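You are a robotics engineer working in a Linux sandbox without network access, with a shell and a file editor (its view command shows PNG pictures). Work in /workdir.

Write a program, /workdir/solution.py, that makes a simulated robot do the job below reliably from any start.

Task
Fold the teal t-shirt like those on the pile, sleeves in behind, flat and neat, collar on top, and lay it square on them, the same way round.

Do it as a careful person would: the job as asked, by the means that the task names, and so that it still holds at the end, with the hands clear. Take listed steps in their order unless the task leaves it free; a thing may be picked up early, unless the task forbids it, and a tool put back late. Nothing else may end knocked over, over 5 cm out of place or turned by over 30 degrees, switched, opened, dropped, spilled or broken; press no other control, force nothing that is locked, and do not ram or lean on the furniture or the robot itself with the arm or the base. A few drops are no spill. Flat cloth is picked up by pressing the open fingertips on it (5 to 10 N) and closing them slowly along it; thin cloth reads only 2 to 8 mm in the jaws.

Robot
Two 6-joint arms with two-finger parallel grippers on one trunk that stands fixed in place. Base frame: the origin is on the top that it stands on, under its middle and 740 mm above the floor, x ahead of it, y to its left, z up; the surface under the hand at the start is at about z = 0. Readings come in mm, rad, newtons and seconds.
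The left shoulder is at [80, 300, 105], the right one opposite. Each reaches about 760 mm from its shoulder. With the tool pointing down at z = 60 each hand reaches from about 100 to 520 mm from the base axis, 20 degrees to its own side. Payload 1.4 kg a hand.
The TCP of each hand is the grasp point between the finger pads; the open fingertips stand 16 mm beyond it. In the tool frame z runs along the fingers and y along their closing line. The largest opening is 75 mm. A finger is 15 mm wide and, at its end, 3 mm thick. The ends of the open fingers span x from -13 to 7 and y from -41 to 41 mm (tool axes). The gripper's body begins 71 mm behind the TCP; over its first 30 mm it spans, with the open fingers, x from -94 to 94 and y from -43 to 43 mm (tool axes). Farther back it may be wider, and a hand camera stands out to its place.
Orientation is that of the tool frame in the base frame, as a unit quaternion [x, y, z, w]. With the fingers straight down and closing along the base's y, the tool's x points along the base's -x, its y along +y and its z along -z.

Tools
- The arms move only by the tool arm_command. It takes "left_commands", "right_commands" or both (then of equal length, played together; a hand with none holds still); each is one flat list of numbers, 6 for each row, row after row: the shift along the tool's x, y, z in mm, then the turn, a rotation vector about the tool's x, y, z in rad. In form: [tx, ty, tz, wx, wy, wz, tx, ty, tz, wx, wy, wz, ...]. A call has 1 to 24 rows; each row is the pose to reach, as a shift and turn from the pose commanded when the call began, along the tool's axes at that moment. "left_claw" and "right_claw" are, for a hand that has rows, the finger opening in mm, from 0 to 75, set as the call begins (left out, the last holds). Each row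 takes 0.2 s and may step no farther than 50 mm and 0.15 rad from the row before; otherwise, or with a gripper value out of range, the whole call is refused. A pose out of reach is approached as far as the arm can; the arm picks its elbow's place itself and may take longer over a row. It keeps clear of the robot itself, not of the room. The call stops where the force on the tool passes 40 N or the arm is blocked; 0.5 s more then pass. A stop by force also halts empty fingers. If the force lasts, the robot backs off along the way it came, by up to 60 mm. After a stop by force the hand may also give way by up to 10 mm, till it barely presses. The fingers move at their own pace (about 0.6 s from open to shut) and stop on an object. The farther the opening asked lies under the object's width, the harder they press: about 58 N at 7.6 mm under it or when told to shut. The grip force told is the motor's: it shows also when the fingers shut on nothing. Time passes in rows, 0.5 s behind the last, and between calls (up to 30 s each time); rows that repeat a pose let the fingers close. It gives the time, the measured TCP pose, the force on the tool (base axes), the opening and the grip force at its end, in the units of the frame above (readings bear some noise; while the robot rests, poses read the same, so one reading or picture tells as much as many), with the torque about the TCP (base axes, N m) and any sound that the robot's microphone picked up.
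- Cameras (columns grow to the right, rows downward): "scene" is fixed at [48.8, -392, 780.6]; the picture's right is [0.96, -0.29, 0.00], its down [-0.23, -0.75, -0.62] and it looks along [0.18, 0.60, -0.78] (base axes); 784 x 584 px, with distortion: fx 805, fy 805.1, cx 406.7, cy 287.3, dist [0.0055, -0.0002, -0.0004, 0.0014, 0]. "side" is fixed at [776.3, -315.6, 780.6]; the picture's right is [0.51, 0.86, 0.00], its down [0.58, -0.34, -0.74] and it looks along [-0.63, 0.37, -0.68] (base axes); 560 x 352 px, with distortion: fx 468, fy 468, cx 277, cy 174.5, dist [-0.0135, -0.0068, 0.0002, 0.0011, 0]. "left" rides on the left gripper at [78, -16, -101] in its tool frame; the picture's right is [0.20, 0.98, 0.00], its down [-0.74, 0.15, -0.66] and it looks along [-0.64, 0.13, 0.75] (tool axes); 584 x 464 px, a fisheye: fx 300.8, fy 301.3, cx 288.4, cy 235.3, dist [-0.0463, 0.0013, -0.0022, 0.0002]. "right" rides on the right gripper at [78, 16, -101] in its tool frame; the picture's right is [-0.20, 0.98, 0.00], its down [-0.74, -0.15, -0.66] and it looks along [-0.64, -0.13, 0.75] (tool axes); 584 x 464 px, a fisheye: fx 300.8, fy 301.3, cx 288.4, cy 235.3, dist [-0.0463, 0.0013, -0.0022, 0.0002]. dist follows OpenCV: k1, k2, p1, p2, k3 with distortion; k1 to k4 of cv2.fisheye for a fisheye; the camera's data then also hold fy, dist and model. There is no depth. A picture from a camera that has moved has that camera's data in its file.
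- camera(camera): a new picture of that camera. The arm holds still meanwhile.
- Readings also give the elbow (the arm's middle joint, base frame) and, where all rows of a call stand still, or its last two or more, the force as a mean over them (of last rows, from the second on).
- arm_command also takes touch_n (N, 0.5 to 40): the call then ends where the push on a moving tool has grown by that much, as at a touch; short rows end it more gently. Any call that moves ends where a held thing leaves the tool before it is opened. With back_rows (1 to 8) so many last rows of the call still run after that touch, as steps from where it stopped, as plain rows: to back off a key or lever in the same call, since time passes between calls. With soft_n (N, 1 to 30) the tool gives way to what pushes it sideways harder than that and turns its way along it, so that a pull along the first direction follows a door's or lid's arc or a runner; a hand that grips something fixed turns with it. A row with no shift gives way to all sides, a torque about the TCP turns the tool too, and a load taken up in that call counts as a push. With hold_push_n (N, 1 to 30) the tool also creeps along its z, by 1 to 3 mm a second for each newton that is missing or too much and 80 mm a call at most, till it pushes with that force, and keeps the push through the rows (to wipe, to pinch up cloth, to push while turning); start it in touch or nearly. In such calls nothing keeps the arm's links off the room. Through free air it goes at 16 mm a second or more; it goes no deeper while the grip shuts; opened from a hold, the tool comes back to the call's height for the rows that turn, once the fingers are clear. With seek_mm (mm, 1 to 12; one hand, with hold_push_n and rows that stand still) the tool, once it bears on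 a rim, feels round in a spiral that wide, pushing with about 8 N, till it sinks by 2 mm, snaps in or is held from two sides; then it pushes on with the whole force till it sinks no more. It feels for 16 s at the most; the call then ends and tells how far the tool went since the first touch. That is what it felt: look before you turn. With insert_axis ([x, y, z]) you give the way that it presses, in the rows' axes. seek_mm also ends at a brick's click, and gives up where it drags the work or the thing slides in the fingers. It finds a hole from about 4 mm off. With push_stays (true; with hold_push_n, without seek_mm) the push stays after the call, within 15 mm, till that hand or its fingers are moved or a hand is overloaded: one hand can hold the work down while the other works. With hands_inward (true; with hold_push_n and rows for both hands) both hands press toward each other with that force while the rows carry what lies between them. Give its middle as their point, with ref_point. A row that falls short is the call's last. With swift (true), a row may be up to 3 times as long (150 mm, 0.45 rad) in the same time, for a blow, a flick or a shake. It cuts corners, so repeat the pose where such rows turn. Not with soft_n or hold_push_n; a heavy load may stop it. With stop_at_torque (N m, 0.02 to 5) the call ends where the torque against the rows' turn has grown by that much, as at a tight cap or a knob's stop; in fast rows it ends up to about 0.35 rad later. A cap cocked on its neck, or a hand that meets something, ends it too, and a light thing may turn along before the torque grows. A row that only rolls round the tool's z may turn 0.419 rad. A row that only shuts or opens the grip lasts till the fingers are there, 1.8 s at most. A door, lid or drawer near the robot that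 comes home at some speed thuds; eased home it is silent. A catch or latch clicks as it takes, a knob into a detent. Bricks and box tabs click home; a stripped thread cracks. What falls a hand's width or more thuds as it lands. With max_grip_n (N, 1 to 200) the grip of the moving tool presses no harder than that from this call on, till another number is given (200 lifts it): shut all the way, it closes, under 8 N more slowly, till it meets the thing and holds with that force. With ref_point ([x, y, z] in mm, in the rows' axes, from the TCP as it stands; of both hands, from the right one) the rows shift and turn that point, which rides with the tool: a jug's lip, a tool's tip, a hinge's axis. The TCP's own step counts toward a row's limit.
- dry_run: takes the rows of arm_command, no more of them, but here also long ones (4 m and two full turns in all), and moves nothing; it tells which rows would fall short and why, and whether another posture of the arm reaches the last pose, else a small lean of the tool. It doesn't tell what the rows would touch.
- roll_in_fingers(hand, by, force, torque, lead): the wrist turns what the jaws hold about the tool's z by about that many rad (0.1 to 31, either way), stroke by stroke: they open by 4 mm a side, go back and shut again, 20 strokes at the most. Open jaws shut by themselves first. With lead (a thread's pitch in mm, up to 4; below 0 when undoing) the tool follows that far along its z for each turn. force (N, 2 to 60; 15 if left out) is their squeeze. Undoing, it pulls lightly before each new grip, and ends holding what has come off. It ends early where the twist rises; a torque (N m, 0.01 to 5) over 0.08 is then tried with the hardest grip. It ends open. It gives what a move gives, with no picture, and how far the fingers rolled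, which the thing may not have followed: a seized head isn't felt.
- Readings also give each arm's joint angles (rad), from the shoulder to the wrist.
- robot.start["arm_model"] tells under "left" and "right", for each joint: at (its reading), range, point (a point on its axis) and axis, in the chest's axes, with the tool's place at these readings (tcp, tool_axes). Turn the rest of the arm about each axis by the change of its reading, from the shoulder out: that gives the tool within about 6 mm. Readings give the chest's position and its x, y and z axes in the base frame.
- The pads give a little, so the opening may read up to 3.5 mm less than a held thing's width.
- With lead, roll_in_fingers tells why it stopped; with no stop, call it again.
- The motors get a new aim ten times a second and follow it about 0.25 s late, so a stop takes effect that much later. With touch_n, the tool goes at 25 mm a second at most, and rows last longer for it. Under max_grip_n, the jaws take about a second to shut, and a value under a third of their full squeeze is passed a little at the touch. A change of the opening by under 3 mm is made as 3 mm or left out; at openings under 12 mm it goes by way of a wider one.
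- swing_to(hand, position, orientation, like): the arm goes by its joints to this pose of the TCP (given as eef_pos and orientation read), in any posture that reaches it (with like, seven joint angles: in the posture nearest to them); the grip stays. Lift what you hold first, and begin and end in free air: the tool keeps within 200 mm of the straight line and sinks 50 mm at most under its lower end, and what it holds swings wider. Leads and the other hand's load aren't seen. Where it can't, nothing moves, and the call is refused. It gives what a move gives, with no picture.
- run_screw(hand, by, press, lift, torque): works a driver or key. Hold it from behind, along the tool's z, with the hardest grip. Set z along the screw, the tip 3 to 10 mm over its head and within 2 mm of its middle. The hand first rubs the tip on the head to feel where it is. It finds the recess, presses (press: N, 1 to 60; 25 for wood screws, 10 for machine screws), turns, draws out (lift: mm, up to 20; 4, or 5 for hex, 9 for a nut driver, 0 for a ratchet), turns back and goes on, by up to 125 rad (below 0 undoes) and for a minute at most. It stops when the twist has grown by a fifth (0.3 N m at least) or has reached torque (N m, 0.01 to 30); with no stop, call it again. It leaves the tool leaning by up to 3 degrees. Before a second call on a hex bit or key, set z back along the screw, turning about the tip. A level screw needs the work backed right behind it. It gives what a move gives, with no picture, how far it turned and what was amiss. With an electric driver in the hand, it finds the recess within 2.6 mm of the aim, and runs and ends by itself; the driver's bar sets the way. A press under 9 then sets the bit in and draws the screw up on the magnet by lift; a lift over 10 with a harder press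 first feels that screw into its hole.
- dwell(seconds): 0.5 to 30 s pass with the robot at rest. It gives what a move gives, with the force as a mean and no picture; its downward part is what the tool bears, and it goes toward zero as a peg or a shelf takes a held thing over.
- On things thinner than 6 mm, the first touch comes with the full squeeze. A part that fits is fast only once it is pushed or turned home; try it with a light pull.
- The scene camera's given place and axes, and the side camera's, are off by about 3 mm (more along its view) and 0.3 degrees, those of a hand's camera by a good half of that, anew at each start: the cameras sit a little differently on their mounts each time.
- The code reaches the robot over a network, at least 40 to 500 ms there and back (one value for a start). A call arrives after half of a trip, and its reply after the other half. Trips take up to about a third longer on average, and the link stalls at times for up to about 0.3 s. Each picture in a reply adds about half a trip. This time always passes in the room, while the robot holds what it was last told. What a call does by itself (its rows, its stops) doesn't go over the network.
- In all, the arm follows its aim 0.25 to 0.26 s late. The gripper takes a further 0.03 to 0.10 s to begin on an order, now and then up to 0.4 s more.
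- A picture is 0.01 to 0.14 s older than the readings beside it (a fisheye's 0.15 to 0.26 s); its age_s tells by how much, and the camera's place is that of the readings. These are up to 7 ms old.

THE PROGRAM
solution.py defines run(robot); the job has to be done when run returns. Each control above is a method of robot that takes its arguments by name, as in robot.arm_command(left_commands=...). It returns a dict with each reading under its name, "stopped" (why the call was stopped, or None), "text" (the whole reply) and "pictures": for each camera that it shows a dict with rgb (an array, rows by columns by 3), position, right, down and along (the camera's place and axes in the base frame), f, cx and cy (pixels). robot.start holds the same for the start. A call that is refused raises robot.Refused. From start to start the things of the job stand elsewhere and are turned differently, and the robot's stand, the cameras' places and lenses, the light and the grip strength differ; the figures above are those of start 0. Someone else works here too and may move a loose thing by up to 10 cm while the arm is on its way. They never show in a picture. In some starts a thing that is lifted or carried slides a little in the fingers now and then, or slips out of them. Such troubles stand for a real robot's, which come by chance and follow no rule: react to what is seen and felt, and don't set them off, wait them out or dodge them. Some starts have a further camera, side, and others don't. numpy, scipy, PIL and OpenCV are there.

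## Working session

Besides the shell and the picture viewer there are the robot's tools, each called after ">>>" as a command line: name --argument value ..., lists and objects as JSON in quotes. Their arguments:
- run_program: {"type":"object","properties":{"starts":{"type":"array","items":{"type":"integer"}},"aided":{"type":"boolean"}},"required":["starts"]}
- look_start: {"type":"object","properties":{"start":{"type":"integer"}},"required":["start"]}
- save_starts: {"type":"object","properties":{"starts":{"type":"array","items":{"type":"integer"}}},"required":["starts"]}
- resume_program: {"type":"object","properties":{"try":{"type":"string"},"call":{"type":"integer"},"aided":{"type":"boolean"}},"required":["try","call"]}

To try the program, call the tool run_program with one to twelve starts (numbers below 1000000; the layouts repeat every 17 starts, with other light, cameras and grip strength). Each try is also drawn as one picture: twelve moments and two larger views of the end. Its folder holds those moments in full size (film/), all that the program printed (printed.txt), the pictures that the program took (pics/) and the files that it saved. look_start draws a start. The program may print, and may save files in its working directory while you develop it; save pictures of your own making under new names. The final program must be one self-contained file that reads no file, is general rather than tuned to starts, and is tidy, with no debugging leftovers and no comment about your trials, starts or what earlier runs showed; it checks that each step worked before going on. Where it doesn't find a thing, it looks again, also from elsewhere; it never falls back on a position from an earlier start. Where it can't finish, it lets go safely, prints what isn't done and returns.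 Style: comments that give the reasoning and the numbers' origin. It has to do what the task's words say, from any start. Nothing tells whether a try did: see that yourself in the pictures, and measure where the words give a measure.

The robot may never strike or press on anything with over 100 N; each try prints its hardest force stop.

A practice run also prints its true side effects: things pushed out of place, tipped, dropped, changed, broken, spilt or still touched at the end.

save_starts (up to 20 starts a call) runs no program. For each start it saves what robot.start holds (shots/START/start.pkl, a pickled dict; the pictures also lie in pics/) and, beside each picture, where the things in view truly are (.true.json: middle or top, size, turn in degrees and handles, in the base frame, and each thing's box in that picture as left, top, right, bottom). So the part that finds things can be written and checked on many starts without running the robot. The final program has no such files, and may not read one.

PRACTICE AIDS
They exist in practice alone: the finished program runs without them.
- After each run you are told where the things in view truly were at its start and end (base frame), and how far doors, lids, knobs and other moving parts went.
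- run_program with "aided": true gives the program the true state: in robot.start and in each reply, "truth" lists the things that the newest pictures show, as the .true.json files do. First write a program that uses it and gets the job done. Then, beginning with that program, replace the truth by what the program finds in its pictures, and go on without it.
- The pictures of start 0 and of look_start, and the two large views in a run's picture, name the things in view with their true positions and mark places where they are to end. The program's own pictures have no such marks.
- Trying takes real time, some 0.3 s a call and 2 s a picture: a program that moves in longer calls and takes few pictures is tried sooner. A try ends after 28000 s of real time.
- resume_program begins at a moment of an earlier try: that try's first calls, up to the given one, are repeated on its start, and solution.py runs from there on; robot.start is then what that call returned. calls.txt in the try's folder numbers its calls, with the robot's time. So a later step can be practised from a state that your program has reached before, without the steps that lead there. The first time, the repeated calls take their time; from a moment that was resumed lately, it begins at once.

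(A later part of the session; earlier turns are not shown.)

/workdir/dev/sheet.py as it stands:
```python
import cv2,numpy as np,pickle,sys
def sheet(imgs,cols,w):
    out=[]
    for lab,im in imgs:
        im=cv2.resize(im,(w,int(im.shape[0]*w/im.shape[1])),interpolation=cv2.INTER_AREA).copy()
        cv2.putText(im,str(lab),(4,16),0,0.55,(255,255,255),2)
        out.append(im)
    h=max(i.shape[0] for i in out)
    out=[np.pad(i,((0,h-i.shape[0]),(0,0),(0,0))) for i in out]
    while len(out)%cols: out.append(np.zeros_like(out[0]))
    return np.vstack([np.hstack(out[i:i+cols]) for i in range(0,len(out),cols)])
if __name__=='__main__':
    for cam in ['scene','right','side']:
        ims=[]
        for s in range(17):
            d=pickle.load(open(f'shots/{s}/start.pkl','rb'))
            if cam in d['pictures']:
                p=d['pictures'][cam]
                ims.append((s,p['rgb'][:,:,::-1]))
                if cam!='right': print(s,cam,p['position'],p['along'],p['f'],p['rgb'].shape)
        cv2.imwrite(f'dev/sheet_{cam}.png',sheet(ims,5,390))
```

```bash
cd /workdir/dev; cat p2_see.py p3_cloth.py p8_dev.py
```

```text
# ---------------------------------------------------------------- seeing

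class View:
    """A picture, sorted into teal cloth, yellow cloth and bare top, with its camera."""

    def __init__(self, picture, arm=None):
        self.picture, self.arm = picture, arm
        self.place = np.array(picture["position"], float)
        self.axes = np.array([picture[k] for k in ("right", "down", "along")], float)
        self.error_map = arm.error_map(arm.q) if arm else None
        self.own = np.zeros(6)      # this picture's own shift and turn, beyond its arm's error
        r, g, b = cv2.split(cv2.GaussianBlur(picture["rgb"].astype(np.float32), (0, 0), 0.8))
        total = r + g + b + 30      # the 30 keeps the grain of dark parts from counting as colour
        # Shares of the brightness hold under shadows and exposure. Green less red: teal 0.1 to
        # 0.3, the top -0.08 to -0.2, the robot near 0. Green less blue: yellow over 0.2.
        self.green, self.warm, self.bright = (g - r) / total, (g - b) / total, total
        self.teal = (self.green > 0.06) & (self.warm > -0.05) & (total > 95)
        self.yellow = (self.warm + self.green > 0.125) & (self.green < 0.02) & (total > 150)
        self.bare = (self.green < -0.055) & (self.warm + self.green < 0.07) & (total > 110)

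    def camera(self):
        """The camera's true place and axes."""
        e = self.own.copy()
        if self.arm:
            a = self.error_map @ self.arm.error
            e += np.r_[a[:3] + np.cross(a[3:], self.place), a[3:]]
        return self.place + e[:3], self.axes @ rot(e[3:]).T

    def lens(self, x, y, z):
        """Directions in the camera's axes to pixels."""
        p = self.picture
        k = p.get("dist", np.zeros(5))
        if p.get("model") == "fisheye":
            r = np.hypot(x, y)
            t = np.arctan2(r, z)
            s = t * (1 + t**2 * (k[0] + t**2 * (k[1] + t**2 * (k[2] + t**2 * k[3])))) / np.maximum(r, 1e-9)
            a, b, seen = x * s, y * s, t < 1.04      # the lens's circle ends at about 61 degrees
        else:
            x, y = x / np.maximum(z, 1e-3), y / np.maximum(z, 1e-3)
            r = np.minimum(x * x + y * y, 2.0)
            s = 1 + r * (k[0] + r * (k[1] + r * k[4]))
            a = x * s + 2 * k[2] * x * y + k[3] * (r + 2 * x * x)
            b = y * s + 2 * k[3] * x * y + k[2] * (r + 2 * y * y)
            seen = r < 2.0
        return np.where(seen, p["f"] * a + p["cx"], -9), np.where(seen, p.get("fy", p["f"]) * b + p["cy"], -9)

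    def rays(self, pixels):
        """Pixels to unit directions in the camera's axes."""
        p = self.picture
        K = np.array([[p["f"], 0, p["cx"]], [0, p.get("fy", p["f"]), p["cy"]], [0, 0, 1.0]])
        if len(pixels) == 0:
            return np.zeros((0, 3))
        undo = cv2.fisheye.undistortPoints if p.get("model") == "fisheye" else cv2.undistortPoints
        flat = undo(np.asarray(pixels, float)[:, None], K, np.asarray(p.get("dist", np.zeros(5)), float))[:, 0]
        d = np.c_[flat, np.ones(len(flat))]
        return d / np.linalg.norm(d, axis=1)[:, None]

    def sample(self, image, points):
        """The image's values where these points of the room appear; 0 outside the picture."""
        place, axes = self.camera()
        x, y = self.lens(*np.moveaxis((points - place) @ axes.T, -1, 0))
        return cv2.remap(image.astype(np.float32), x.astype(np.float32), y.astype(np.float32), cv2.INTER_LINEAR)

    def ground(self, rays, z):
        """Where rays meet the level z."""
        place, axes = self.camera()
        d = rays @ axes
        return place + d * ((z - place[2]) / np.minimum(d[:, 2], -1e-3))[:, None]

    def rim(self, inside, core, outside):
        """Rays to the pixels where a colour ends against another (not where the robot hides it)."""
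        def near(mask, size):
            return cv2.dilate(mask.astype(np.uint8), np.ones((size, size), np.uint8)) > 0
        core = cv2.morphologyEx(core.astype(np.uint8), cv2.MORPH_OPEN, np.ones((3, 3), np.uint8))
        rows, columns = np.nonzero(inside & near(~inside, 3) & near(core, 5) & near(outside, 7))
        rays = self.rays(np.c_[columns, rows])
        return rays[(rays @ self.camera()[1])[:, 2] < -0.35]     # flatter rays are too unsure

    def teal_rim(self):
        return self.rim(self.green > 0.02, self.teal, self.bare)


def grid(frame, u, v, z, cell):
    """Points of a level patch: rows go along u, columns along v."""
    a, b = np.meshgrid(np.arange(*u, cell), np.arange(*v, cell), indexing="ij")
    return frame.origin + a[..., None] * frame.u + b[..., None] * frame.v + z * UP


def vote(views, points, colour):
    """For each point +1 where the views show that colour, -1 for another, 0 where none sees it.
    A view counts the more, the more steeply it looks down on the point."""
    total, weight = 0.0, 1e-3
    for view in views:
        d = points - view.camera()[0]
        steep = (d[..., 2] ** 2 / (d ** 2).sum(-1)) ** 2
        known = view.sample(view.teal | view.yellow | view.bare, points) * steep
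        total = total + 2 * view.sample(getattr(view, colour), points) * steep - known
        weight = weight + known
    return total / weight


class Outline:
    """A closed outline, symmetric about u, given by its left half from bottom to top."""

    def __init__(self, half):
        self.corners = np.array([(u, -v) for u, v in half[::-1] if v] + list(half), float)
        points, normals = [], []
        for a, b in zip(self.corners, np.roll(self.corners, -1, 0)):
            n, t = int(np.linalg.norm(b - a)), unit(b - a)
            points += list(a + (b - a) * np.arange(n)[:, None] / n)
            normals += [(-t[1], t[0])] * n
        self.points, self.normals, self.tree = np.array(points), np.array(normals), cKDTree(points)

    def offsets(self, local):
        """How far outside the outline points lie, its normals there, and their plain distance."""
        distance, i = self.tree.query(local)
        return ((local - self.points[i]) * self.normals[i]).sum(1), self.normals[i], distance

    def find(self, views, colour, z):
        """The rough frame in which the outline best covers that colour, in any direction."""
        cell, u, v = 8.0, (-300, 1000), (-1000, 800)
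        seen = vote(views, grid(Frame((0, 0), 0), u, v, z, cell), colour).astype(np.float32)
        middle = self.corners.mean(0)
        half = int(np.linalg.norm(self.corners - middle, axis=1).max() / cell) + 2
        best = (-np.inf, None)
        for yaw in rad(np.arange(0, 360, 5)):
            turned = (self.corners - middle) @ rot([0, 0, yaw])[:2, :2].T / cell + half
            shape = np.zeros((2 * half + 1,) * 2, np.float32)
            cv2.fillPoly(shape, [np.round(turned[:, ::-1] * 16).astype(np.int32)], 1.0, shift=4)
            _, score, _, (j, i) = cv2.minMaxLoc(cv2.matchTemplate(seen, shape, cv2.TM_CCORR))
            if score > best[0]:
                centre = Frame((u[0] + (i + half) * cell, v[0] + (j + half) * cell), yaw)
                best = (score, Frame(centre.at(*-middle), yaw), score / shape.sum())
        return best[1], best[2]


# The spread shirt (mm), measured in a fixed camera's picture, from the middle of its hem: hem
# corner, armpit, sleeve end, shoulder seam, collar and the back of the neck.
SHIRT = Outline([(0, 166), (261, 167), (246, 203), (336, 260), (397, 162), (436, 64), (448, 54),
                 (439, 44), (434, 24), (433, 0)])
CLOTH_Z = 4.0       # the height of the spread shirt's rim


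def calibrate(views, arms, frame):
    """Fit the shirt's frame, both arms' errors and each picture's own small error together, so
    that the rims in all pictures fall on the outline. Gives the frame and each view's share of
    rim points within 5 mm of it."""
    rims = [v.teal_rim() for v in views]
    rims = [r[::len(r) // 250 + 1] for r in rims]
    first = {h: 3 + 12 * i for i, h in enumerate(HANDS)}
    size = 27 + 6 * len(views)
    # a fixed camera is good to 3 mm and 0.3 degrees (robot's data); a hand's adds its joints' play
    own = [[1.5] * 3 + [.007] * 3 if v.arm else [3.0] * 3 + [.005] * 3 for v in views]
    spread = np.r_[1e3, 1e3, 10, Arm.ERROR_SPREAD, Arm.ERROR_SPREAD, np.ravel(own)]
    for tolerance in (30, 30, 20, 15, 10, 7, 5, 4, 3, 3, 3, 3):
        off = np.r_[0, 0, 0, np.ravel([arms[h].error - Arm.ERROR_MEAN for h in HANDS]),
                    np.ravel([v.own for v in views])]
        H, g, shares = np.diag(spread ** -2.0), -off / spread ** 2, []
        for k, (view, rays) in enumerate(zip(views, rims)):
            if len(rays) < 20:
                shares.append(None)
                continue
            points = view.ground(rays, CLOTH_Z)
            miss, n, distance = SHIRT.offsets(frame.local(points))
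            n = n[:, :1] * frame.u + n[:, 1:] * frame.v
            d = points - view.camera()[0]
            pull = n - np.outer((n * d).sum(1) / d[:, 2], UP)   # the miss's change as the ray shifts
            J = np.zeros((len(miss), size))
            J[:, :2], J[:, 2] = -n[:, :2], -np.cross(points - frame.origin, n)[:, 2]
            J[:, 27 + 6 * k:33 + 6 * k] = np.c_[pull, np.cross(d, pull)]
            if view.arm:
                at = first[view.arm.name]
                J[:, at:at + 12] = np.c_[pull, np.cross(points, pull)] @ view.error_map
            # neighbouring rim points err alike: each is given 5 mm, more where the ray lies flat
            weight = 1 / (25 * (pull ** 2).sum(1)) / (1 + (distance / tolerance) ** 2) ** 2
            H, g = H + J.T @ (J * weight[:, None]), g - J.T @ (weight * miss)
            shares.append(float(np.mean(distance < 5)))
        step = np.linalg.solve(H, g)
        frame = Frame(frame.origin[:2] + step[:2], frame.yaw + step[2])
        for h in HANDS:
            arms[h].error = arms[h].error + step[first[h]:first[h] + 12]
        for k, view in enumerate(views):
            view.own = view.own + step[27 + 6 * k:33 + 6 * k]
    return frame, shares


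def look_pose(arm, azimuth, reach, z, spin=0.0, pitch=0.0):
    """A pose by its bearing from the arm's foot (degrees, towards the other arm) and distance."""
    yaw = -arm.side * rad(azimuth)
    return arm.base + reach * heading(yaw) + z * UP, tool(yaw - arm.side * rad(spin), rad(pitch))


# ---------------------------------------------------------------- handling cloth

def pinch_pose(arm, point, line, pitches=(0, 10, 20, 30, 38), turns=(0, -12, 12, -25, 25)):
    """The plainest pose with both fingertips level on the point and the jaws closing across a
    line of that heading; None if there is none in reach."""
    d = point - arm.base
    bearing = np.arctan2(d[1], d[0])
    options = [(pitch + abs(turn) + 10 * abs(wrap(line + flip - bearing)), tool(line + flip + rad(turn), rad(pitch)))
               for pitch in pitches for turn in turns for flip in (0, np.pi)]
    turns = np.array([R for _, R in sorted(options, key=lambda o: o[0])])
    good = arm.reaches((np.tile(point + 15 * UP, (len(turns), 1)), turns))
    return (point, turns[np.argmax(good)]) if good.any() else None


def leaned(arm, points, first, last=None):
    """Poses through the points, turning from the first tool axes to the last. Each leans away
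    from the arm's foot as little as its reach needs. None if a point is out of reach."""
    points, leans = np.array(points), rad(np.arange(0, 61, 5))
    n = len(points)
    turn = rotvec((first if last is None else last) @ first.T)
    plain = rot(np.linspace(0, 1, n)[:, None] * turn) @ first
    hinge = np.cross(points - arm.base, UP)
    hinge /= np.linalg.norm(hinge, axis=1)[:, None]
    tried = rot((hinge[:, None] * leans[:, None]).reshape(-1, 3)) @ np.repeat(plain, len(leans), 0)
    good = arm.reaches((np.repeat(points, len(leans), 0), tried)).reshape(n, -1)
    if not good.any(1).all():
        return None
    need = leans[good.argmax(1)]
    way = np.r_[0, np.cumsum(np.linalg.norm(np.diff(points, axis=0), axis=1))]
    lean = (need - abs(way - way[:, None]) * rad(0.25)).max(1)      # at most a degree in 4 mm
    return list(zip(points, rot(hinge * lean[:, None]) @ plain))


def dense(corners, step=25.0):
    """Points along a polygonal way, its start left out."""
    corners = np.array(corners, float)
    return np.vstack([a + (b - a) * np.linspace(0, 1, int(np.ceil(np.linalg.norm(b - a) / step)) + 1)[1:, None]
                      for a, b in zip(corners, corners[1:])])


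def raised(pose, z):
    return pose[0] + z * UP, pose[1]




import os, pickle, time
LOG=[]
def note(*a):
    print(*[np.round(x,1) if isinstance(x,(np.ndarray,float)) else x for x in a], flush=True)
def variant():
    return int(os.getcwd().split('start')[-1].split('_')[0])
def truth(bot):
    T=bot.robot.start.get('truth') if 'truth' not in bot.reply else bot.reply['truth']
    return {t['name']:t for t in T} if T else {}
def true_frame(t):
    oc=np.array(t['own_corners']); hem=(oc[0]+oc[1])/2; u=np.array(t['neck'])-hem
    return Frame(hem,np.arctan2(u[1],u[0]))
def show(bot,tag):
    for h,a in bot.arms.items():
        note(' ',tag,h[0],'t',bot.reply['clock'],'tip',a.pose[0],'lag',a.reading[0]-a.aim[0],np.degrees(rotvec(a.reading[1]@a.aim[1].T)),'F',a.force,'gap',a.gap,bot.reply[h+'_grip_force'])
def topdown(views,frame,u=(-80,520),v=(-320,320),z=4,cell=1.):
    P=grid(frame,u,v,z,cell); tot=0; w=1e-9
    for vw in views:
        d=P-vw.camera()[0]; s=(d[...,2]**2/(d**2).sum(-1))**4/(d**2).sum(-1)*1e5*vw.picture['f']**2/9e4
        ok=(vw.bright>150)&((abs(vw.green)>.04)|(vw.warm>.12)|((vw.bright>560)&bool(vw.arm)))
        k=(vw.sample(ok,P)*s)**2
        tot=tot+vw.sample(vw.picture['rgb'],P)*k[...,None]; w=w+k
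    im=(tot/w[...,None]).astype('u1')[::-1,::-1,::-1].copy()
    for a in np.arange(np.ceil(u[0]/50)*50,u[1],50):
        for b in np.arange(np.ceil(v[0]/50)*50,v[1],50): cv2.drawMarker(im,(int((v[1]-b)/cell)-1,int((u[1]-a)/cell)-1),(255,255,255) if a and b else (0,0,255),0,5)
    return im
```

```bash
cd /workdir/dev; cat e6.py; cat t5.py; cat mock.py; cat off.py; cat ms.py
```

```text
def tr(bot,f,tag=''):
    t=truth(bot).get('teal t-shirt')
    if not t: return
    note('   own',tag,f.local(np.array(t['own_corners'])).round().astype(int).tolist(),'z',[int(c[2]) for c in t['own_corners']],'neck',f.local(np.array(t['neck'])).round().astype(int),'top',t['top_z'],'open',t['lies_open'])
    return t
def park(arm): return look_pose(arm,-5,230,135)
def pinch(bot,poses,opening,n=8):
    A=bot.arms; H=list(poses)
    bot.travel({h:leaned(A[h],[poses[h][0]+55*UP],poses[h][1])[0] for h in H},claws={h:opening for h in H})
    bot.move({h:[raised(poses[h],10),raised(poses[h],3),raised(poses[h],-3)] for h in H},step=20)
    rows={}
    for h in H:
        a=A[h]; goal=a.pressing(n); rows[h]=[between(a.aim,goal,t) for t in (.5,1)]
    bot.play(rows); show(bot,'press')
    bot.hold(H,3,claws={h:0 for h in H}); show(bot,'shut')
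def swing(bot,poses,out,way,tag):
    A=bot.arms
    ways={h:leaned(A[h],[poses[h][0]*[1,1,0]+s*out+z*UP for s,_,z in dense(way)],poses[h][1]) for h in poses}
    if None in ways.values(): raise GiveUp('reach '+str([h for h in poses if ways[h] is None]))
    if not bot.move(ways,step=28): note('NOT WHOLE',tag)
    show(bot,tag); return ways
def let_go(bot,H,out):
    A=bot.arms
    bot.hold(H,2,claws={h:25 for h in H})
    bot.move({h:leaned(A[h],[A[h].pose[0]+z*UP+out*s for s,z in ((4,15),(8,50))],A[h].pose[1]) for h in H},step=25)
def fold(bot,f,poses,out,height,opening,inward,end,z0,pics=False):
    pinch(bot,poses,opening)
    swing(bot,poses,out,[(0,0,5),(0,0,25),(-inward,0,height)],'up')
    if pics: [bot.look(c) for c in bot.fixed]; tr(bot,f,'up')
    swing(bot,poses,out,[(-inward,0,height),(-inward+35,0,height-25),(end-15,0,z0+17),(end,0,z0)],'down')
    let_go(bot,list(poses),out)
def glance(bot,f,h,u,turn,z=130):
    a=bot.arms[h]; yaw=f.yaw-a.side*rad(turn)
    bot.travel({h:leaned(a,[f.at(u,0,z)-heading(yaw)*40],tool(yaw))[0],[o for o in HANDS if o!=h][0]:park(bot.arms[[o for o in HANDS if o!=h][0]])},claws={k:0 for k in HANDS})
    return bot.look(h)
def scoop_axes(arm,point,d,tilt):
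    z=np.sin(tilt)*d-np.cos(tilt)*UP
    for s in (1,-1):
        x=s*np.cross(UP,d); R=np.c_[x,np.cross(z,x),z]
        if arm.reaches((point,R)): return R
def run(robot):
    k=(variant()-7)//17%12; hv,dv=k%4,k//4
    import sys; sys.stdout=open('log.txt','w'); note('half',hv,'drag',dv)
    bot=Robot(robot); A=bot.arms
    for h,e in pickle.load(open('/workdir/dev/err7.pkl','rb')).items(): A[h].error=e
    f=f0=Frame((227,-108),rad(57.3)); pile=Frame((423,-302),rad(74))
    try:
        for side in (-1,1):
            poses={'left':pinch_pose(A['left'],f.at(385,side*90,4),f.yaw),'right':pinch_pose(A['right'],f.at(50,side*90,4),f.yaw)}
            fold(bot,f,poses,side*f.v,172,40,195,-16,8)
            bot.look('right'); t=tr(bot,f0,'side')
            if side<0 and t:
                oc=f0.local(np.array(t['own_corners'])); nk=f0.local(np.array(t['neck'])); hem=f0.at(oc[0][0],oc[0][1]-166)
                d=np.array(t['neck'])-hem; f=Frame(hem,np.arctan2(d[1],d[0])); note(f)
        if t: f=Frame(f.at(0,f.local(np.array(t['neck']))[1]),f.yaw)
        def two(u,v): return {'left':(f.at(u,v,8),tool(f.yaw-rad(75),rad(35))),'right':(f.at(u,-v,8),tool(f.yaw+rad(60),rad(35)))}
        if hv<3:
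            v,op=((65,45),(50,55),(58,70))[hv]
            fold(bot,f,two(222,v),-f.u,228,op,70,130,18,True); end=92
        else:
            fold(bot,f,two(150,62),-f.u,155,45,100,30,18,True); bot.look('right'); tr(bot,f,'tuck')
            poses=two(222-45,62); pinch(bot,poses,40,6)
            swing(bot,poses,-f.u,[(0,0,12),(0,0,30),(20,0,62),(60,0,75),(100,0,62),(125,0,25)],'roll'); let_go(bot,HANDS,-f.u); end=52
        views=[glance(bot,f,'left',end+100,70),glance(bot,f,'right',end+70,30)]; tr(bot,f,'half')
        cv2.imwrite('half.png',topdown(views,f,(end-80,end+320),(-200,200),15))
        a=A['right']; C=f.at(end-10,-95); d=unit(f.u*229+f.v*189); D=unit(pile.u*229+pile.v*189); T=pile.at(-114,-94)
        if dv<2:
            tilt=rad(45); R=scoop_axes(a,C+20*UP,d,tilt); depth=40
            bot.travel({'right':(C-10*d+80*UP,R)},claws={'right':50})
            bot.move({'right':[(C+5*d+30*UP,R),(C+5*d+14*UP,R)]},step=15); show(bot,'low')
            bot.move({'right':[(C+45*d+14*UP,R)]},step=10); show(bot,'in'); bot.look('right')
            bot.hold(['right'],3,claws={'right':0}); show(bot,'shut')
        else:
            depth=22; pose=pinch_pose(a,C+depth*d+10*UP,np.arctan2(d[1],d[0])+np.pi/2); R=pose[1]
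            pinch(bot,{'right':pose},55)
        lift=(62,90,70)[dv]; R1=rot(UP*(pile.yaw-f.yaw))@R
        way=leaned(a,dense([C+depth*d+20*UP,C+depth*d+lift*UP]),R)+leaned(a,dense([C+depth*d+lift*UP,T+(depth+150)*D+lift*UP]),R,R1)
        bot.move({'right':way},step=22); show(bot,'mid'); [bot.look(c) for c in bot.fixed]
        bot.move({'right':leaned(a,dense([T+(depth+150)*D+lift*UP,T+(depth+30)*D+min(lift,70)*UP,T+depth*D+58*UP]),R1)},step=22); show(bot,'end'); [bot.look(c) for c in bot.fixed]
        bot.hold(['right'],2,claws={'right':28})
        p=T+depth*D+58*UP
        bot.move({'right':leaned(a,dense([p,p-45*D+15*UP,p-60*D+90*UP] if dv<2 else [p,p+90*UP]),R1)},step=25)
        views=[]; R1=tool(pile.yaw-rad(90))
        for u,v in ((0,10),):
            bot.travel({'right':leaned(a,[pile.at(u,v,190)],R1)[0]},claws={'right':0}); views.append(bot.look('right'))
        bot.travel({'right':look_pose(a,-40,200,130)}); views+=[bot.look(c) for c in bot.fixed]; tr(bot,pile,'end')
        cv2.imwrite('end.png',topdown(views,pile,(-200,200),(-200,200),55))
    except GiveUp as e: note('gave up',e)
from off import *
globals().update(lib())
np.set_printoptions(precision=2,suppress=True,linewidth=200)
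for s in (7,3):
  A=Robot(Fake(s)).arms
  for h in HANDS:
    a=A[h]; rng=np.random.default_rng(0)
    q=a.q0+rng.uniform(-1,1,(2000,6))*[1,.5,.6,.7,.9,1.8]
    tip,R,_,_=a.forward(q); t=time.time(); q2,_=a.solve((tip,R)); t=time.time()-t
    tip2,R2,_,_=a.forward(q2)
    print(h,np.percentile(abs(np.degrees(q2-q)),95,axis=0),np.percentile(length(tip2-tip),[50,95]),t,np.degrees(a.zero),a.links,a.wrist)
# kinematic stand-in for the robot: plays a solution without physics, to catch errors and reach problems
import sys,os,pickle,numpy as np,json
from scipy.spatial.transform import Rotation as Ro
class Mock:
    class Refused(Exception): pass
    def __init__(s,n,G):
        s.start=pickle.load(open(f'/workdir/shots/{n%17}/start.pkl','rb')); s.G=G; s.clock=0; s.n=0
        s.arms={h:G['Arm'](h,s.start) for h in ('left','right')}; s.st={k:v for k,v in s.start.items() if k not in('pictures','arm_model')}
    def arm_command(s,**k):
        text=''; n=0
        for h,a in s.arms.items():
            rows=k.get(h+'_commands')
            if not rows: continue
            rows=np.reshape(rows,(-1,6)); assert 1<=len(rows)<=24; n=len(rows)
            d=np.diff(np.vstack([np.zeros(6),rows]),axis=0)
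            assert np.linalg.norm(d[:,:3],axis=1).max()<=50,('step',h,np.linalg.norm(d[:,:3],axis=1).max())
            Rs=[np.eye(3)]+[Ro.from_rotvec(r[3:]).as_matrix() for r in rows]
            assert max(np.linalg.norm(Ro.from_matrix(x.T@y).as_rotvec()) for x,y in zip(Rs,Rs[1:]))<=.15,('turn',h)
            p=np.array(s.st[h+'_eef_pos']); R=Ro.from_quat(s.st[h+'_orientation']).as_matrix(); q=a.q
            for r,Q in zip(rows,Rs[1:]):
                P=p+R@r[:3]; Q=R@Q; q,miss=a.inverse((P+16*Q[:,2],Q),q)
                if miss>3: print('MOCK: out of reach',h,P.round(),round(float(miss)),file=sys.stderr)
            s.st[h+'_eef_pos']=list(P); s.st[h+'_orientation']=list(Ro.from_matrix(Q).as_quat()); full=np.zeros(7); full[a.used]=q; s.st[h+'_joint angles']=list(full)
            if h+'_claw' in k: s.st[h+'_finger_gap']=k[h+'_claw'] or 4.0
            a.read(s.st)
        s.clock+=n*.2+.7; s.n+=1
        return dict(s.st,stopped=None,text=text,clock=s.clock)
    def camera(s,camera): s.clock+=.1; return dict(pictures={camera:s.start['pictures'][camera]})
if __name__=='__main__':
    src=open('/workdir/solution.py').read()
    for n in map(int,sys.argv[1:]):
        os.makedirs(f'/tmp/m_start{n}',exist_ok=True); os.chdir(f'/tmp/m_start{n}')
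        G={}; exec(compile(src,'solution.py','exec'),G); m=Mock(n,G); G['run'](m); sys.stdout.flush(); sys.stdout=sys.__stdout__
        print(n,'clock',round(m.clock),'calls',m.n,[l for l in open('log.txt') if 'gave' in l] if os.path.exists('log.txt') else '')
# offline helper: loads the library and a saved start
import pickle,glob,sys,numpy as np,time
G={}
def lib():
    src=''.join(open(f).read() for f in sorted(glob.glob('/workdir/dev/p[1-8]_*.py')))
    exec(compile(src,'lib','exec'),G); return G
class Fake:
    def __init__(s,n): s.start=pickle.load(open(f'/workdir/shots/{n}/start.pkl','rb'))
LAY={0:((152,-191),50,(498,-328),55),1:((112,108),-7,(381,-321),-17),2:((130,75),1,(316,-400),28),3:((122,62),-6.5,(309,-384),7),4:((178,28),15,(348,-330),24),5:((160,151),-11.5,(295,-350),-8),6:((107,-126),18,(261,-517),-26),7:((226,-108),57,(423,-302),74),8:((165,82),2,(352,-386),22),9:((156,14),18,(365,-392),-10),10:((108,-17),11.5,(287,-400),-28),11:((160,0),17,(299,-408),14),12:((151,-200),56,(421,-280),66),13:((161,-45),40,(475,-335),77),14:((174,164),-20,(318,-377),-8),15:((159,132),-19,(271,-352),25),16:((156,22),-12,(338,-437),5)}
# contact sheet of one file from every start of a run: ms.py RUN cols width file [file...]
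import sys,cv2,glob,os,numpy as np
sys.path.insert(0,'/workdir/dev')
from sheet import sheet
run=sys.argv[1]; cols=int(sys.argv[2]); w=int(sys.argv[3])
ds=sorted(glob.glob(f'/workdir/runs/{run}_start*'),key=lambda d:int(d.split('start')[-1].split('_')[0]))
only=os.environ.get('S'); 
if only: ds=[d for d in ds if d.split('start')[-1] in only.split(',')]
items=[]
for d in ds:
    for p in sys.argv[4:]:
        idx=-1
        if '@' in p: p,idx=p.split('@'); idx=int(idx)
        fs=sorted(glob.glob(f'{d}/{p}'))
        try: im=cv2.imread(fs[idx]); nm=os.path.basename(fs[idx])[:-4]
        except IndexError: im=None
        if im is None: continue
        c=os.environ.get('C')
        if c: x0,y0,x1,y1=map(int,c.split(',')); im=im[y0:y1,x0:x1]
        items.append((d.split('start')[-1]+' '+nm,im))
cv2.imwrite('/workdir/dev/v.png',sheet(items,cols,w))
```

View /workdir/start0/pics/000_scene.png

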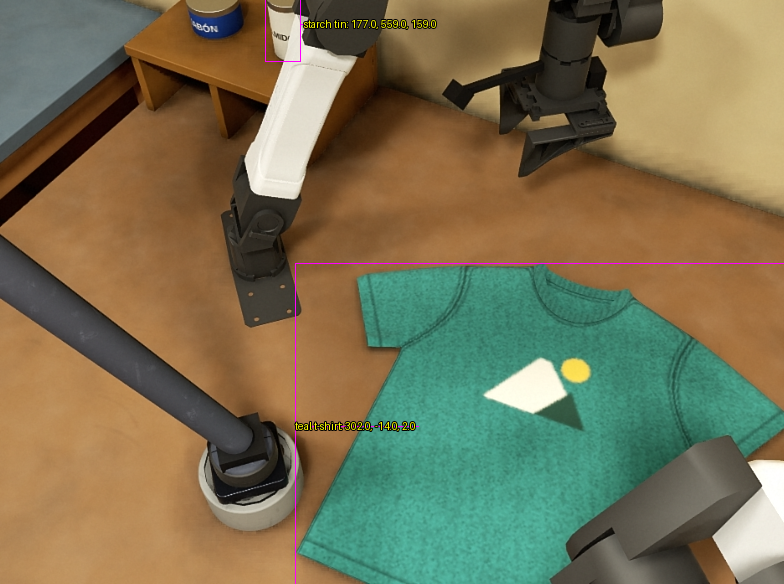

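```bash
cd /workdir/dev; python3 ms.py 008 4 400 half.png; ls /workdir/runs; ls /workdir/runs/008_start7* ; cat /workdir/shots/7/pics/*scene*.true.json | head -c 3500
```

```text
002_start1
003_start3
004_start2
004_start3
005_start1
005_start10
005_start2
005_start6
005_start7
005_start8
006_start1033
006_start12
006_start13
006_start15
006_start24
006_start4
006_start41
006_start500005
006_start58
006_start6
006_start7
006_start888888
007_start109
007_start126
007_start143
007_start160
007_start177
007_start194
007_start24
007_start41
007_start58
007_start7
007_start75
007_start92
008_start109
008_start126
008_start143
008_start160
008_start177
008_start194
008_start24
008_start41
008_start58
008_start7
008_start75
008_start92
/workdir/runs/008_start7:
calls.txt
end.png
film
film.png
half.png
log.txt
pics
printed.txt
solution.py

/workdir/runs/008_start75:
calls.txt
end.png
film
film.png
half.png
log.txt
pics
printed.txt
solution.py
{"time_s": 0.0, "things": [{"name": "teal t-shirt", "centre": [353.0, 84.0, 2.0], "corners": [[202.0, 316.0, 2.0], [89.0, -23.0, 2.0], [364.0, -193.0, 7.0], [628.0, 45.0, 3.0]], "top_z": 16.0, "own_corners": [[89.0, -23.0, 2.0], [364.0, -193.0, 7.0], [628.0, 45.0, 3.0], [202.0, 316.0, 2.0]], "lies_open": 1.0, "neck": [462.0, 255.0, 2.0], "box": [252, 185, 555, 416]}, {"name": "folded yellow t-shirt", "centre": [423.0, -302.0, 31.0], "size": [189.0, 229.0, 21.0], "yaw": -16.0, "tilt": 0, "foot_top_z": [21.0, 42.0], "box": [528, 390, 679, 532]}, {"name": "folded red t-shirt", "centre": [435.0, -297.0, 10.0], "size": [189.0, 229.0, 21.0], "yaw": -18.0, "tilt": 0, "foot_top_z": [-2.0, 22.0], "box": [533, 460, 669, 530]}, {"name": "starch tin", "centre": [177.0, 559.0, 159.0], "size": [58.0, 58.0, 85.0], "yaw": -45.0, "tilt": 0, "foot_top_z": [116.0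, 201.0], "box": [141, 54, 187, 115]}]}
```

View /workdir/dev/v.png

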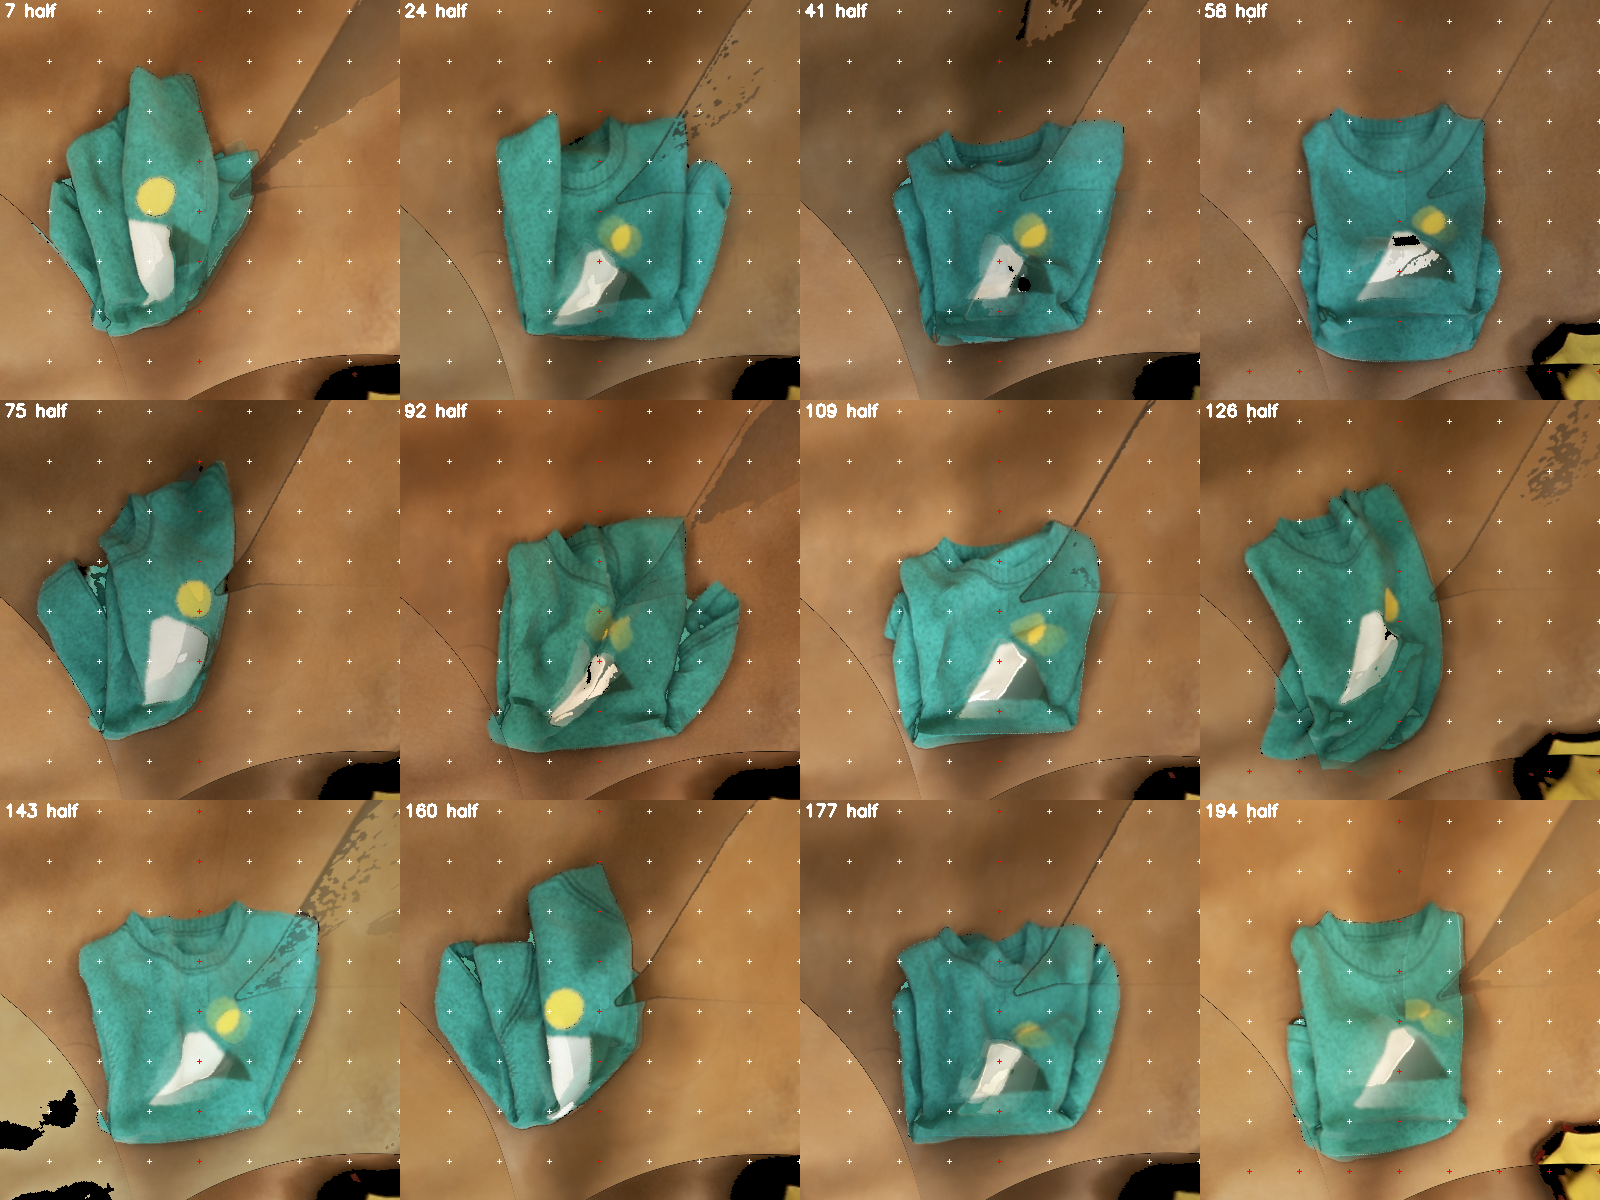

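```bash
cd /workdir/runs; for s in 58 194 41 177; do echo == $s; grep -E "own|shut" 008_start$s/log.txt | cut -c1-210; done; ls 008_start194/pics; cd ../dev; S=41,177,194 python3 ms.py 008 3 560 "pics/*side.png@0" "pics/*side.png@1" "pics/*side.png@2"
```

```text
== 58
  shut l t 11.1 tip [505.9 169.3  -1. ] lag [ 7.7 -7.4 25.9] [-2.5 -2.9  0.3] F [-2.2  0.9  7.4] gap 3.6 22.1
  shut r t 11.1 tip [ 328.9 -112.6    4.5] lag [ 5.5  2.7 13.2] [ 1.  -1.7  0.1] F [-0.4  1.5  7.1] gap 4.0 21.3
  down l t 17.1 tip [494.  174.9   8.9] lag [-2.9 -1.   2. ] [-0.1  0.2  0.2] F [-7.1  1.7 -1.7] gap 3.6 21.4
  down r t 17.1 tip [ 317.9 -105.4   11.1] lag [1.7 0.6 3.1] [ 0.2 -0.8  0.3] F [-1.1  0.8  1.3] gap 4.0 20.0
   own side [[-4, 138], [8, -34], [351, 49], [339, 232]] z [2, 2, 1, 2] neck [427 -18] top 20.0 open 0.7
  shut l t 30.1 tip [367.6 249.1  -0.7] lag [ 7.  -5.1 12. ] [-1.5 -2.2 -0. ] F [-1.8  1.   5. ] gap 3.8 56.1
  shut r t 30.1 tip [196.1 -36.6   7. ] lag [ 1.1  6.1 11.3] [ 1.9 -0.5 -0. ] F [-0.6 -0.7  7.6] gap 3.6 13.7
  down l t 36.3 tip [385.8 237.7   8.3] lag [ 0.3 -2.7  1.6] [-0.2 -0.1  0. ] F [ 4.6 -1.1  0.4] gap 3.6 56.2
  down r t 36.3 tip [213.7 -45.4  11.8] lag [2.3 0.2 3.8] [ 0.5 -0.4  0.1] F [2.1 1.3 1.9] gap 3.6 12.9
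   own side [[1, -3], [13, -28], [348, 56], [345, -74]] z [2, 2, 1, 5] neck [430 -19] top 26.0 open 0.5
  shut l t 50.5 tip [274.6  25.1  10.6] lag [ 13.  -19.2  24.1] [-4.8 -3.8  0.4] F [0.5 0.5 7.2] gap 5.2 10.9
  shut r t 50.5 tip [377.4 -33.4   8.3] lag [ 1.  11.1 23.5] [ 3.5 -0.3 -0.2] F [-1.3 -1.1  8.1] gap 1.8 49.1
   own up [[226, 56], [227, -54], [337, 79], [334, -51]] z [15, 2, 1, 5] neck [418   9] top 167.0 open 0.2
  down l t 56.1 tip [259.9   6.   22.2] lag [ 0.6 -1.7  5.4] [-0.5 -0.8 -0.1] F [0.6 0.1 2.4] gap 4.8 7.7
  down r t 56.1 tip [367.6 -55.   16.3] lag [ 3.   1.8 -1.6] [ 0.4 -0.5  0.2] F [5.2 2.5 1.1] gap 1.8 48.7
   own tuck [[220, 60], [210, -62], [311, 77], [305, -53]] z [3, 1, 1, 5] neck [391   6] top 34.0 open 0.4
  shut l t 68.7 tip [294.   50.4  14.7] lag [ 11.9 -10.8  18.7] [-2.8 -3.4  0. ] F [-0.4  1.5  6.2] gap 4.6 16.8
  shut r t 68.7 tip [396.8  -7.2  14.3] lag [ 3.6  9.7 20. ] [ 3.2 -1.1 -0.1] F [-2.  -0.8  5.4] gap 2.2 14.0
   own half [[116, 56], [140, -68], [190, 71], [173, -55]] z [26, 9, 1, 5] neck [257   3] top 53.0 open 0.3
  shut l t 95.1 tip [289.7 319.  134. ] lag [ 0.2 -0.2 -0.1] [ 0.1  0.3 -0.1] F [ 2.1 -0.9  0.6] gap 0.0 37.3
  shut r t 95.1 tip [348.  -92.   22.4] lag [2.2 4.  8.4] [ 1.5 -0.5 -0.3] F [-0.9  0.1  2. ] gap 4.0 37.3
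   own end [[-25, 80], [-6, -61], [58, 76], [34, -47]] z [70, 51, 37, 47] neck [115  -1] top 85.0 open 0.3
== 194
  shut l t 11.0 tip [503.3 166.9  -0.9] lag [ 8.6 -9.  25.3] [-2.5 -3.2  0.3] F [ 3.1 -0.5  8.1] gap 3.5 13.0
  shut r t 11.0 tip [ 327.9 -112.7    4.3] lag [ 4.5  2.7 12.8] [ 0.8 -1.8  0.3] F [-0.9  0.9  6.6] gap 3.5 24.9
  down l t 17.0 tip [491.  172.5   9.6] lag [-5.9 -3.5  2.6] [-0.   0.7 -0.2] F [-10.5   3.6  -1. ] gap 3.5 13.4
  down r t 17.0 tip [ 317.3 -106.4   11.2] lag [ 1.1 -0.5  3.2] [ 0.3 -0.7  0.3] F [0.9 2.8 3.1] gap 3.7 25.0
   own side [[-2, 148], [5, -38], [344, 45], [344, 235]] z [2, 2, 1, 2] neck [421 -14] top 24.0 open 0.7
  shut l t 30.0 tip [ 3.593e+02  2.561e+02 -3.000e-01] lag [ 3.7 -3.7 10.4] [-1.3 -1.6 -0.1] F [-1.4  0.5  4.4] gap 3.7 55.9
  shut r t 30.0 tip [190.4 -29.6   7.3] lag [ 2.1  4.8 11.5] [ 1.8 -1.   0.2] F [0.4 0.2 9. ] gap 2.8 55.8
  down l t 36.3 tip [383.5 240.8   7.2] lag [ 0.8 -4.7  0.5] [-0.3 -0.4 -0. ] F [ 5.3 -1.6  0.3] gap 3.5 55.9
  down r t 36.3 tip [209.  -35.7  12.5] lag [4.4 2.3 4.5] [ 0.6 -0.6  0. ] F [ 0.2 -2.7  4.1] gap 2.8 55.7
   own side [[2, 10], [5, -26], [334, 61], [351, -72]] z [2, 2, 1, 8] neck [425 -25] top 29.0 open 0.5
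  shut l t 50.7 tip [275.2  26.5  10.7] lag [ 12.  -19.4  24.2] [-4.7 -3.6  0.3] F [-0.1  1.   6.6] gap 6.2 22.4
  shut r t 50.7 tip [379.8 -34.9   7.9] lag [-0.4 10.4 23.6] [ 3.5  0.1 -0.3] F [-2.5 -1.5  7.9] gap 1.6 55.8
   own up [[232, 52], [213, -14], [321, 89], [344, -44]] z [23, 2, 1, 5] neck [414   9] top 168.0 open 0.2
  down l t 55.9 tip [260.8   8.4  22.6] lag [-1.2 -0.7  5.6] [-0.4 -0.9  0.2] F [0.7 6.  0. ] gap 6.2 21.8
  down r t 55.9 tip [369.6 -54.   17.2] lag [ 3.4  2.9 -0.8] [ 0.6 -0.5  0.2] F [6.6 2.9 0.4] gap 1.6 56.0
   own tuck [[212, 64], [214, -15], [295, 92], [319, -41]] z [6, 2, 1, 5] neck [389  13] top 37.0 open 0.3
  shut l t 68.0 tip [295.2  50.6  14.3] lag [ 11.2 -12.2  18.2] [-3.3 -3.1  0.3] F [-0.6  0.2  3.9] gap 3.7 11.0
  shut r t 68.0 tip [396.1 -11.1   6.9] lag [ 1.4  7.6 17.6] [ 2.5 -0.3 -0. ] F [-1.5 -0.1  4.8] gap 2.1 19.2
   own half [[134, 57], [146, -11], [173, 92], [193, -38]] z [20, 14, 1, 5] neck [258  18] top 50.0 open 0.3
  shut l t 87.7 tip [288.5 320.1 133.3] lag [-0.3  0.3 -0.5] [ 0.1  0.1 -0.1] F [2.2 0.8 0.8] gap 0.0 43.0
  shut r t 87.7 tip [ 348.3 -119.8    4.1] lag [2.6 4.  9.2] [ 1.3 -1.  -0.1] F [-2.  -0.2  2.7] gap 0.9 55.6
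   own end [[4, 79], [24, 11], [51, 110], [93, 3]] z [49, 46, 10, 48] neck [135  64] top 73.0 open 0.3
== 41
  shut l t 11.7 tip [506.3 168.   -0.8] lag [ 8.3 -8.3 25.2] [-2.5 -2.9  0.2] F [-0.8  0.7  6.1] gap 3.5 14.3
  shut r t 11.7 tip [ 328.2 -114.     4.5] lag [ 5.2  3.1 13.3] [ 1.  -1.8 -0. ] F [1.4 2.  7.6] gap 3.8 12.5
  down l t 18.1 tip [493.3 175.6   8.7] lag [-3.5 -0.2  1.8] [-0.3  0.5  0. ] F [-2.2  1.5  0.5] gap 3.5 13.8
  down r t 18.1 tip [ 317.1 -106.    11.1] lag [ 0.8 -0.   3.1] [ 0.1 -0.7  0.1] F [1.1 1.3 2.1] gap 3.8 13.5
   own side [[-1, 146], [4, -31], [341, 44], [345, 233]] z [2, 2, 1, 2] neck [422 -18] top 28.0 open 0.7
  shut l t 32.5 tip [370.4 254.2  -0.7] lag [ 6.7 -5.7 11.9] [-1.5 -2.   0.1] F [-0.3 -0.6  5.2] gap 3.5 56.2
  shut r t 32.5 tip [192.7 -29.4   7.5] lag [ 1.4  5.9 12.1] [ 2.  -0.5 -0. ] F [-1.4  0.8  7.1] gap 4.5 14.6
  down l t 39.2 tip [389.9 243.9   7.2] lag [ 3.1 -0.9  0.5] [-0.4 -0.4 -0.1] F [ 2.  -2.7  2.2] gap 3.5 56.3
  down r t 39.2 tip [209.6 -37.1  12.2] lag [1.8 0.8 4.2] [ 0.5 -0.6  0.1] F [-0.3 -2.9  1.6] gap 4.2 14.6
   own side [[2, -6], [10, -21], [338, 60], [347, -81]] z [2, 2, 1, 6] neck [430 -16] top 26.0 open 0.4
  shut l t 52.3 tip [315.8  90.    9. ] lag [ 17.8 -18.8  24.2] [-4.2 -5.  -0.1] F [-0.3  0.2  6. ] gap 6.6 30.9
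  shut r t 52.3 tip [406.8  35.8   7.4] lag [-2.4 10.5 29.8] [ 3.6  0.6 -0.5] F [-0.6 -0.1  9.6] gap 3.1 55.8
   own up [[286, 54], [279, -85], [294, 10], [327, -56]] z [35, 11, 35, 100] neck [323   4] top 253.0 open 0.1
  down l t 60.3 tip [248.2 -15.7  26.2] lag [ 4.9 -5.3  9.7] [-1.6 -1.6 -0.1] F [ 0.6 -0.7  2.5] gap 6.3 30.9
  down r t 60.3 tip [342.2 -66.5  18.6] lag [1.4 5.9 0.6] [ 0.9 -0.7  0.3] F [5.1 2.9 1.1] gap 2.8 55.9
   own half [[228, 53], [266, -104], [243, -1], [223, -61]] z [3, 6, 1, 29] neck [272  -2] top 42.0 open 0.3
  shut l t 85.5 tip [289.  319.1 135.3] lag [-0.1 -0.2  0.4] [ 0.   0.3 -0.2] F [-0.2 -0.4 -0.1] gap 0.0 39.2
  shut r t 85.5 tip [367.7 -79.8  22.1] lag [-0.1  0.3 -0.1] [0. 0. 0.] F [-0.7 -0.6 -0.3] gap 0.0 38.2
   own end [[360, 210], [352, 49], [359, 154], [323, 103]] z [3, 6, 1, 29] neck [387 145] top 42.0 open 0.3
== 177
  shut l t 11.6 tip [505.4 168.2  -1. ] lag [ 8.7 -8.3 25.5] [-2.7 -3.2  0.1] F [ 1.7 -0.6  8. ] gap 3.7 14.4
  shut r t 11.6 tip [ 327.9 -113.2    4.4] lag [ 5.3  3.2 12.9] [ 1.  -1.8  0.1] F [-0.8  0.1  6.4] gap 4.4 15.2
  down l t 17.8 tip [492.9 175.7   8.4] lag [-3.9 -0.1  1.5] [-0.3  0.5  0. ] F [-7.   1.6  0.5] gap 3.7 14.7
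  down r t 17.8 tip [ 318.8 -105.    12.5] lag [2.5 1.  4.5] [ 0.1 -0.9 -0.1] F [-0.2  0.3  2.3] gap 4.1 14.6
   own side [[-1, 137], [10, -43], [347, 46], [339, 232]] z [2, 2, 1, 1] neck [425  -7] top 25.0 open 0.7
  shut l t 36.1 tip [359.7 256.5  -0.6] lag [ 6.6 -4.8 11.6] [-1.8 -1.9  0.1] F [-0.1 -0.7  4.5] gap 5.5 39.9
  shut r t 36.1 tip [196.5 -37.9   7. ] lag [ 2.1  5.4 11.3] [ 1.9 -0.5 -0. ] F [0.6 0.8 6.8] gap 3.7 10.5
  down l t 42.6 tip [376.8 245.2   7.8] lag [-0.9 -0.6  1. ] [-0.1  0.  -0.3] F [6.1 1.3 0.6] gap 5.2 38.2
  down r t 42.6 tip [213.5 -43.4  11.5] lag [2.2 1.1 3.5] [ 0.4 -0.4  0.1] F [ 0.7 -0.5  0.8] gap 3.7 10.0
   own side [[8, -5], [13, -41], [345, 50], [359, -61]] z [2, 2, 1, 5] neck [436 -14] top 28.0 open 0.5
  shut l t 58.1 tip [321.3  85.7   9. ] lag [ 18.5 -17.1  24.2] [-4.3 -4.8  0.3] F [-0.5  0.3  6.4] gap 6.7 34.7
  shut r t 58.1 tip [412.3  32.2   7.4] lag [-3.   8.4 29.8] [ 3.   0.6 -0.7] F [-4.1 -1.3  7.6] gap 4.1 15.6
   own up [[273, 55], [288, -83], [287, 36], [320, -30]] z [40, 25, 50, 102] neck [321  14] top 253.0 open 0.1
  down l t 65.4 tip [257.2 -23.1  24.5] lag [ 4.7 -3.5  8. ] [-1.2 -1.2 -0.2] F [1.9 1.8 1.4] gap 6.7 33.9
  down r t 65.4 tip [351.7 -75.3  18. ] lag [-1.2  1.9 -0. ] [0.6 0.6 0.1] F [4.9 2.6 0.8] gap 4.1 14.2
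   own half [[217, 63], [255, -104], [224, 34], [212, -39]] z [1, 7, 1, 23] neck [267  11] top 46.0 open 0.3
  shut l t 84.1 tip [287.8 318.9 135. ] lag [-0.6 -0.3  0.4] [ 0.1  0.4 -0.1] F [ 1.1 -1.3  1.1] gap 0.0 43.3
  shut r t 84.1 tip [374.2 -81.1   6.9] lag [ 2.8  7.1 13.9] [ 2.2 -1.1 -0.4] F [-1.   0.1  5.7] gap 1.9 56.2
   own end [[61, 100], [69, -103], [53, 59], [16, -27]] z [37, 58, 47, 51] neck [87 20] top 78.0 open 0.3
000_left.json
000_left.png
000_right.json
000_right.png
000_scene.json
000_scene.png
000_side.json
000_side.png
013_right.json
013_right.png
024_right.json
024_right.png
032_scene.json
032_scene.png
033_side.json
033_side.png
038_right.json
038_right.png
049_left.json
049_left.png
052_right.json
052_right.png
060_scene.json
060_scene.png
061_side.json
061_side.png
063_scene.json
063_scene.png
064_side.json
064_side.png
068_right.json
068_right.png
071_scene.json
071_scene.png
072_side.json
072_side.png
```

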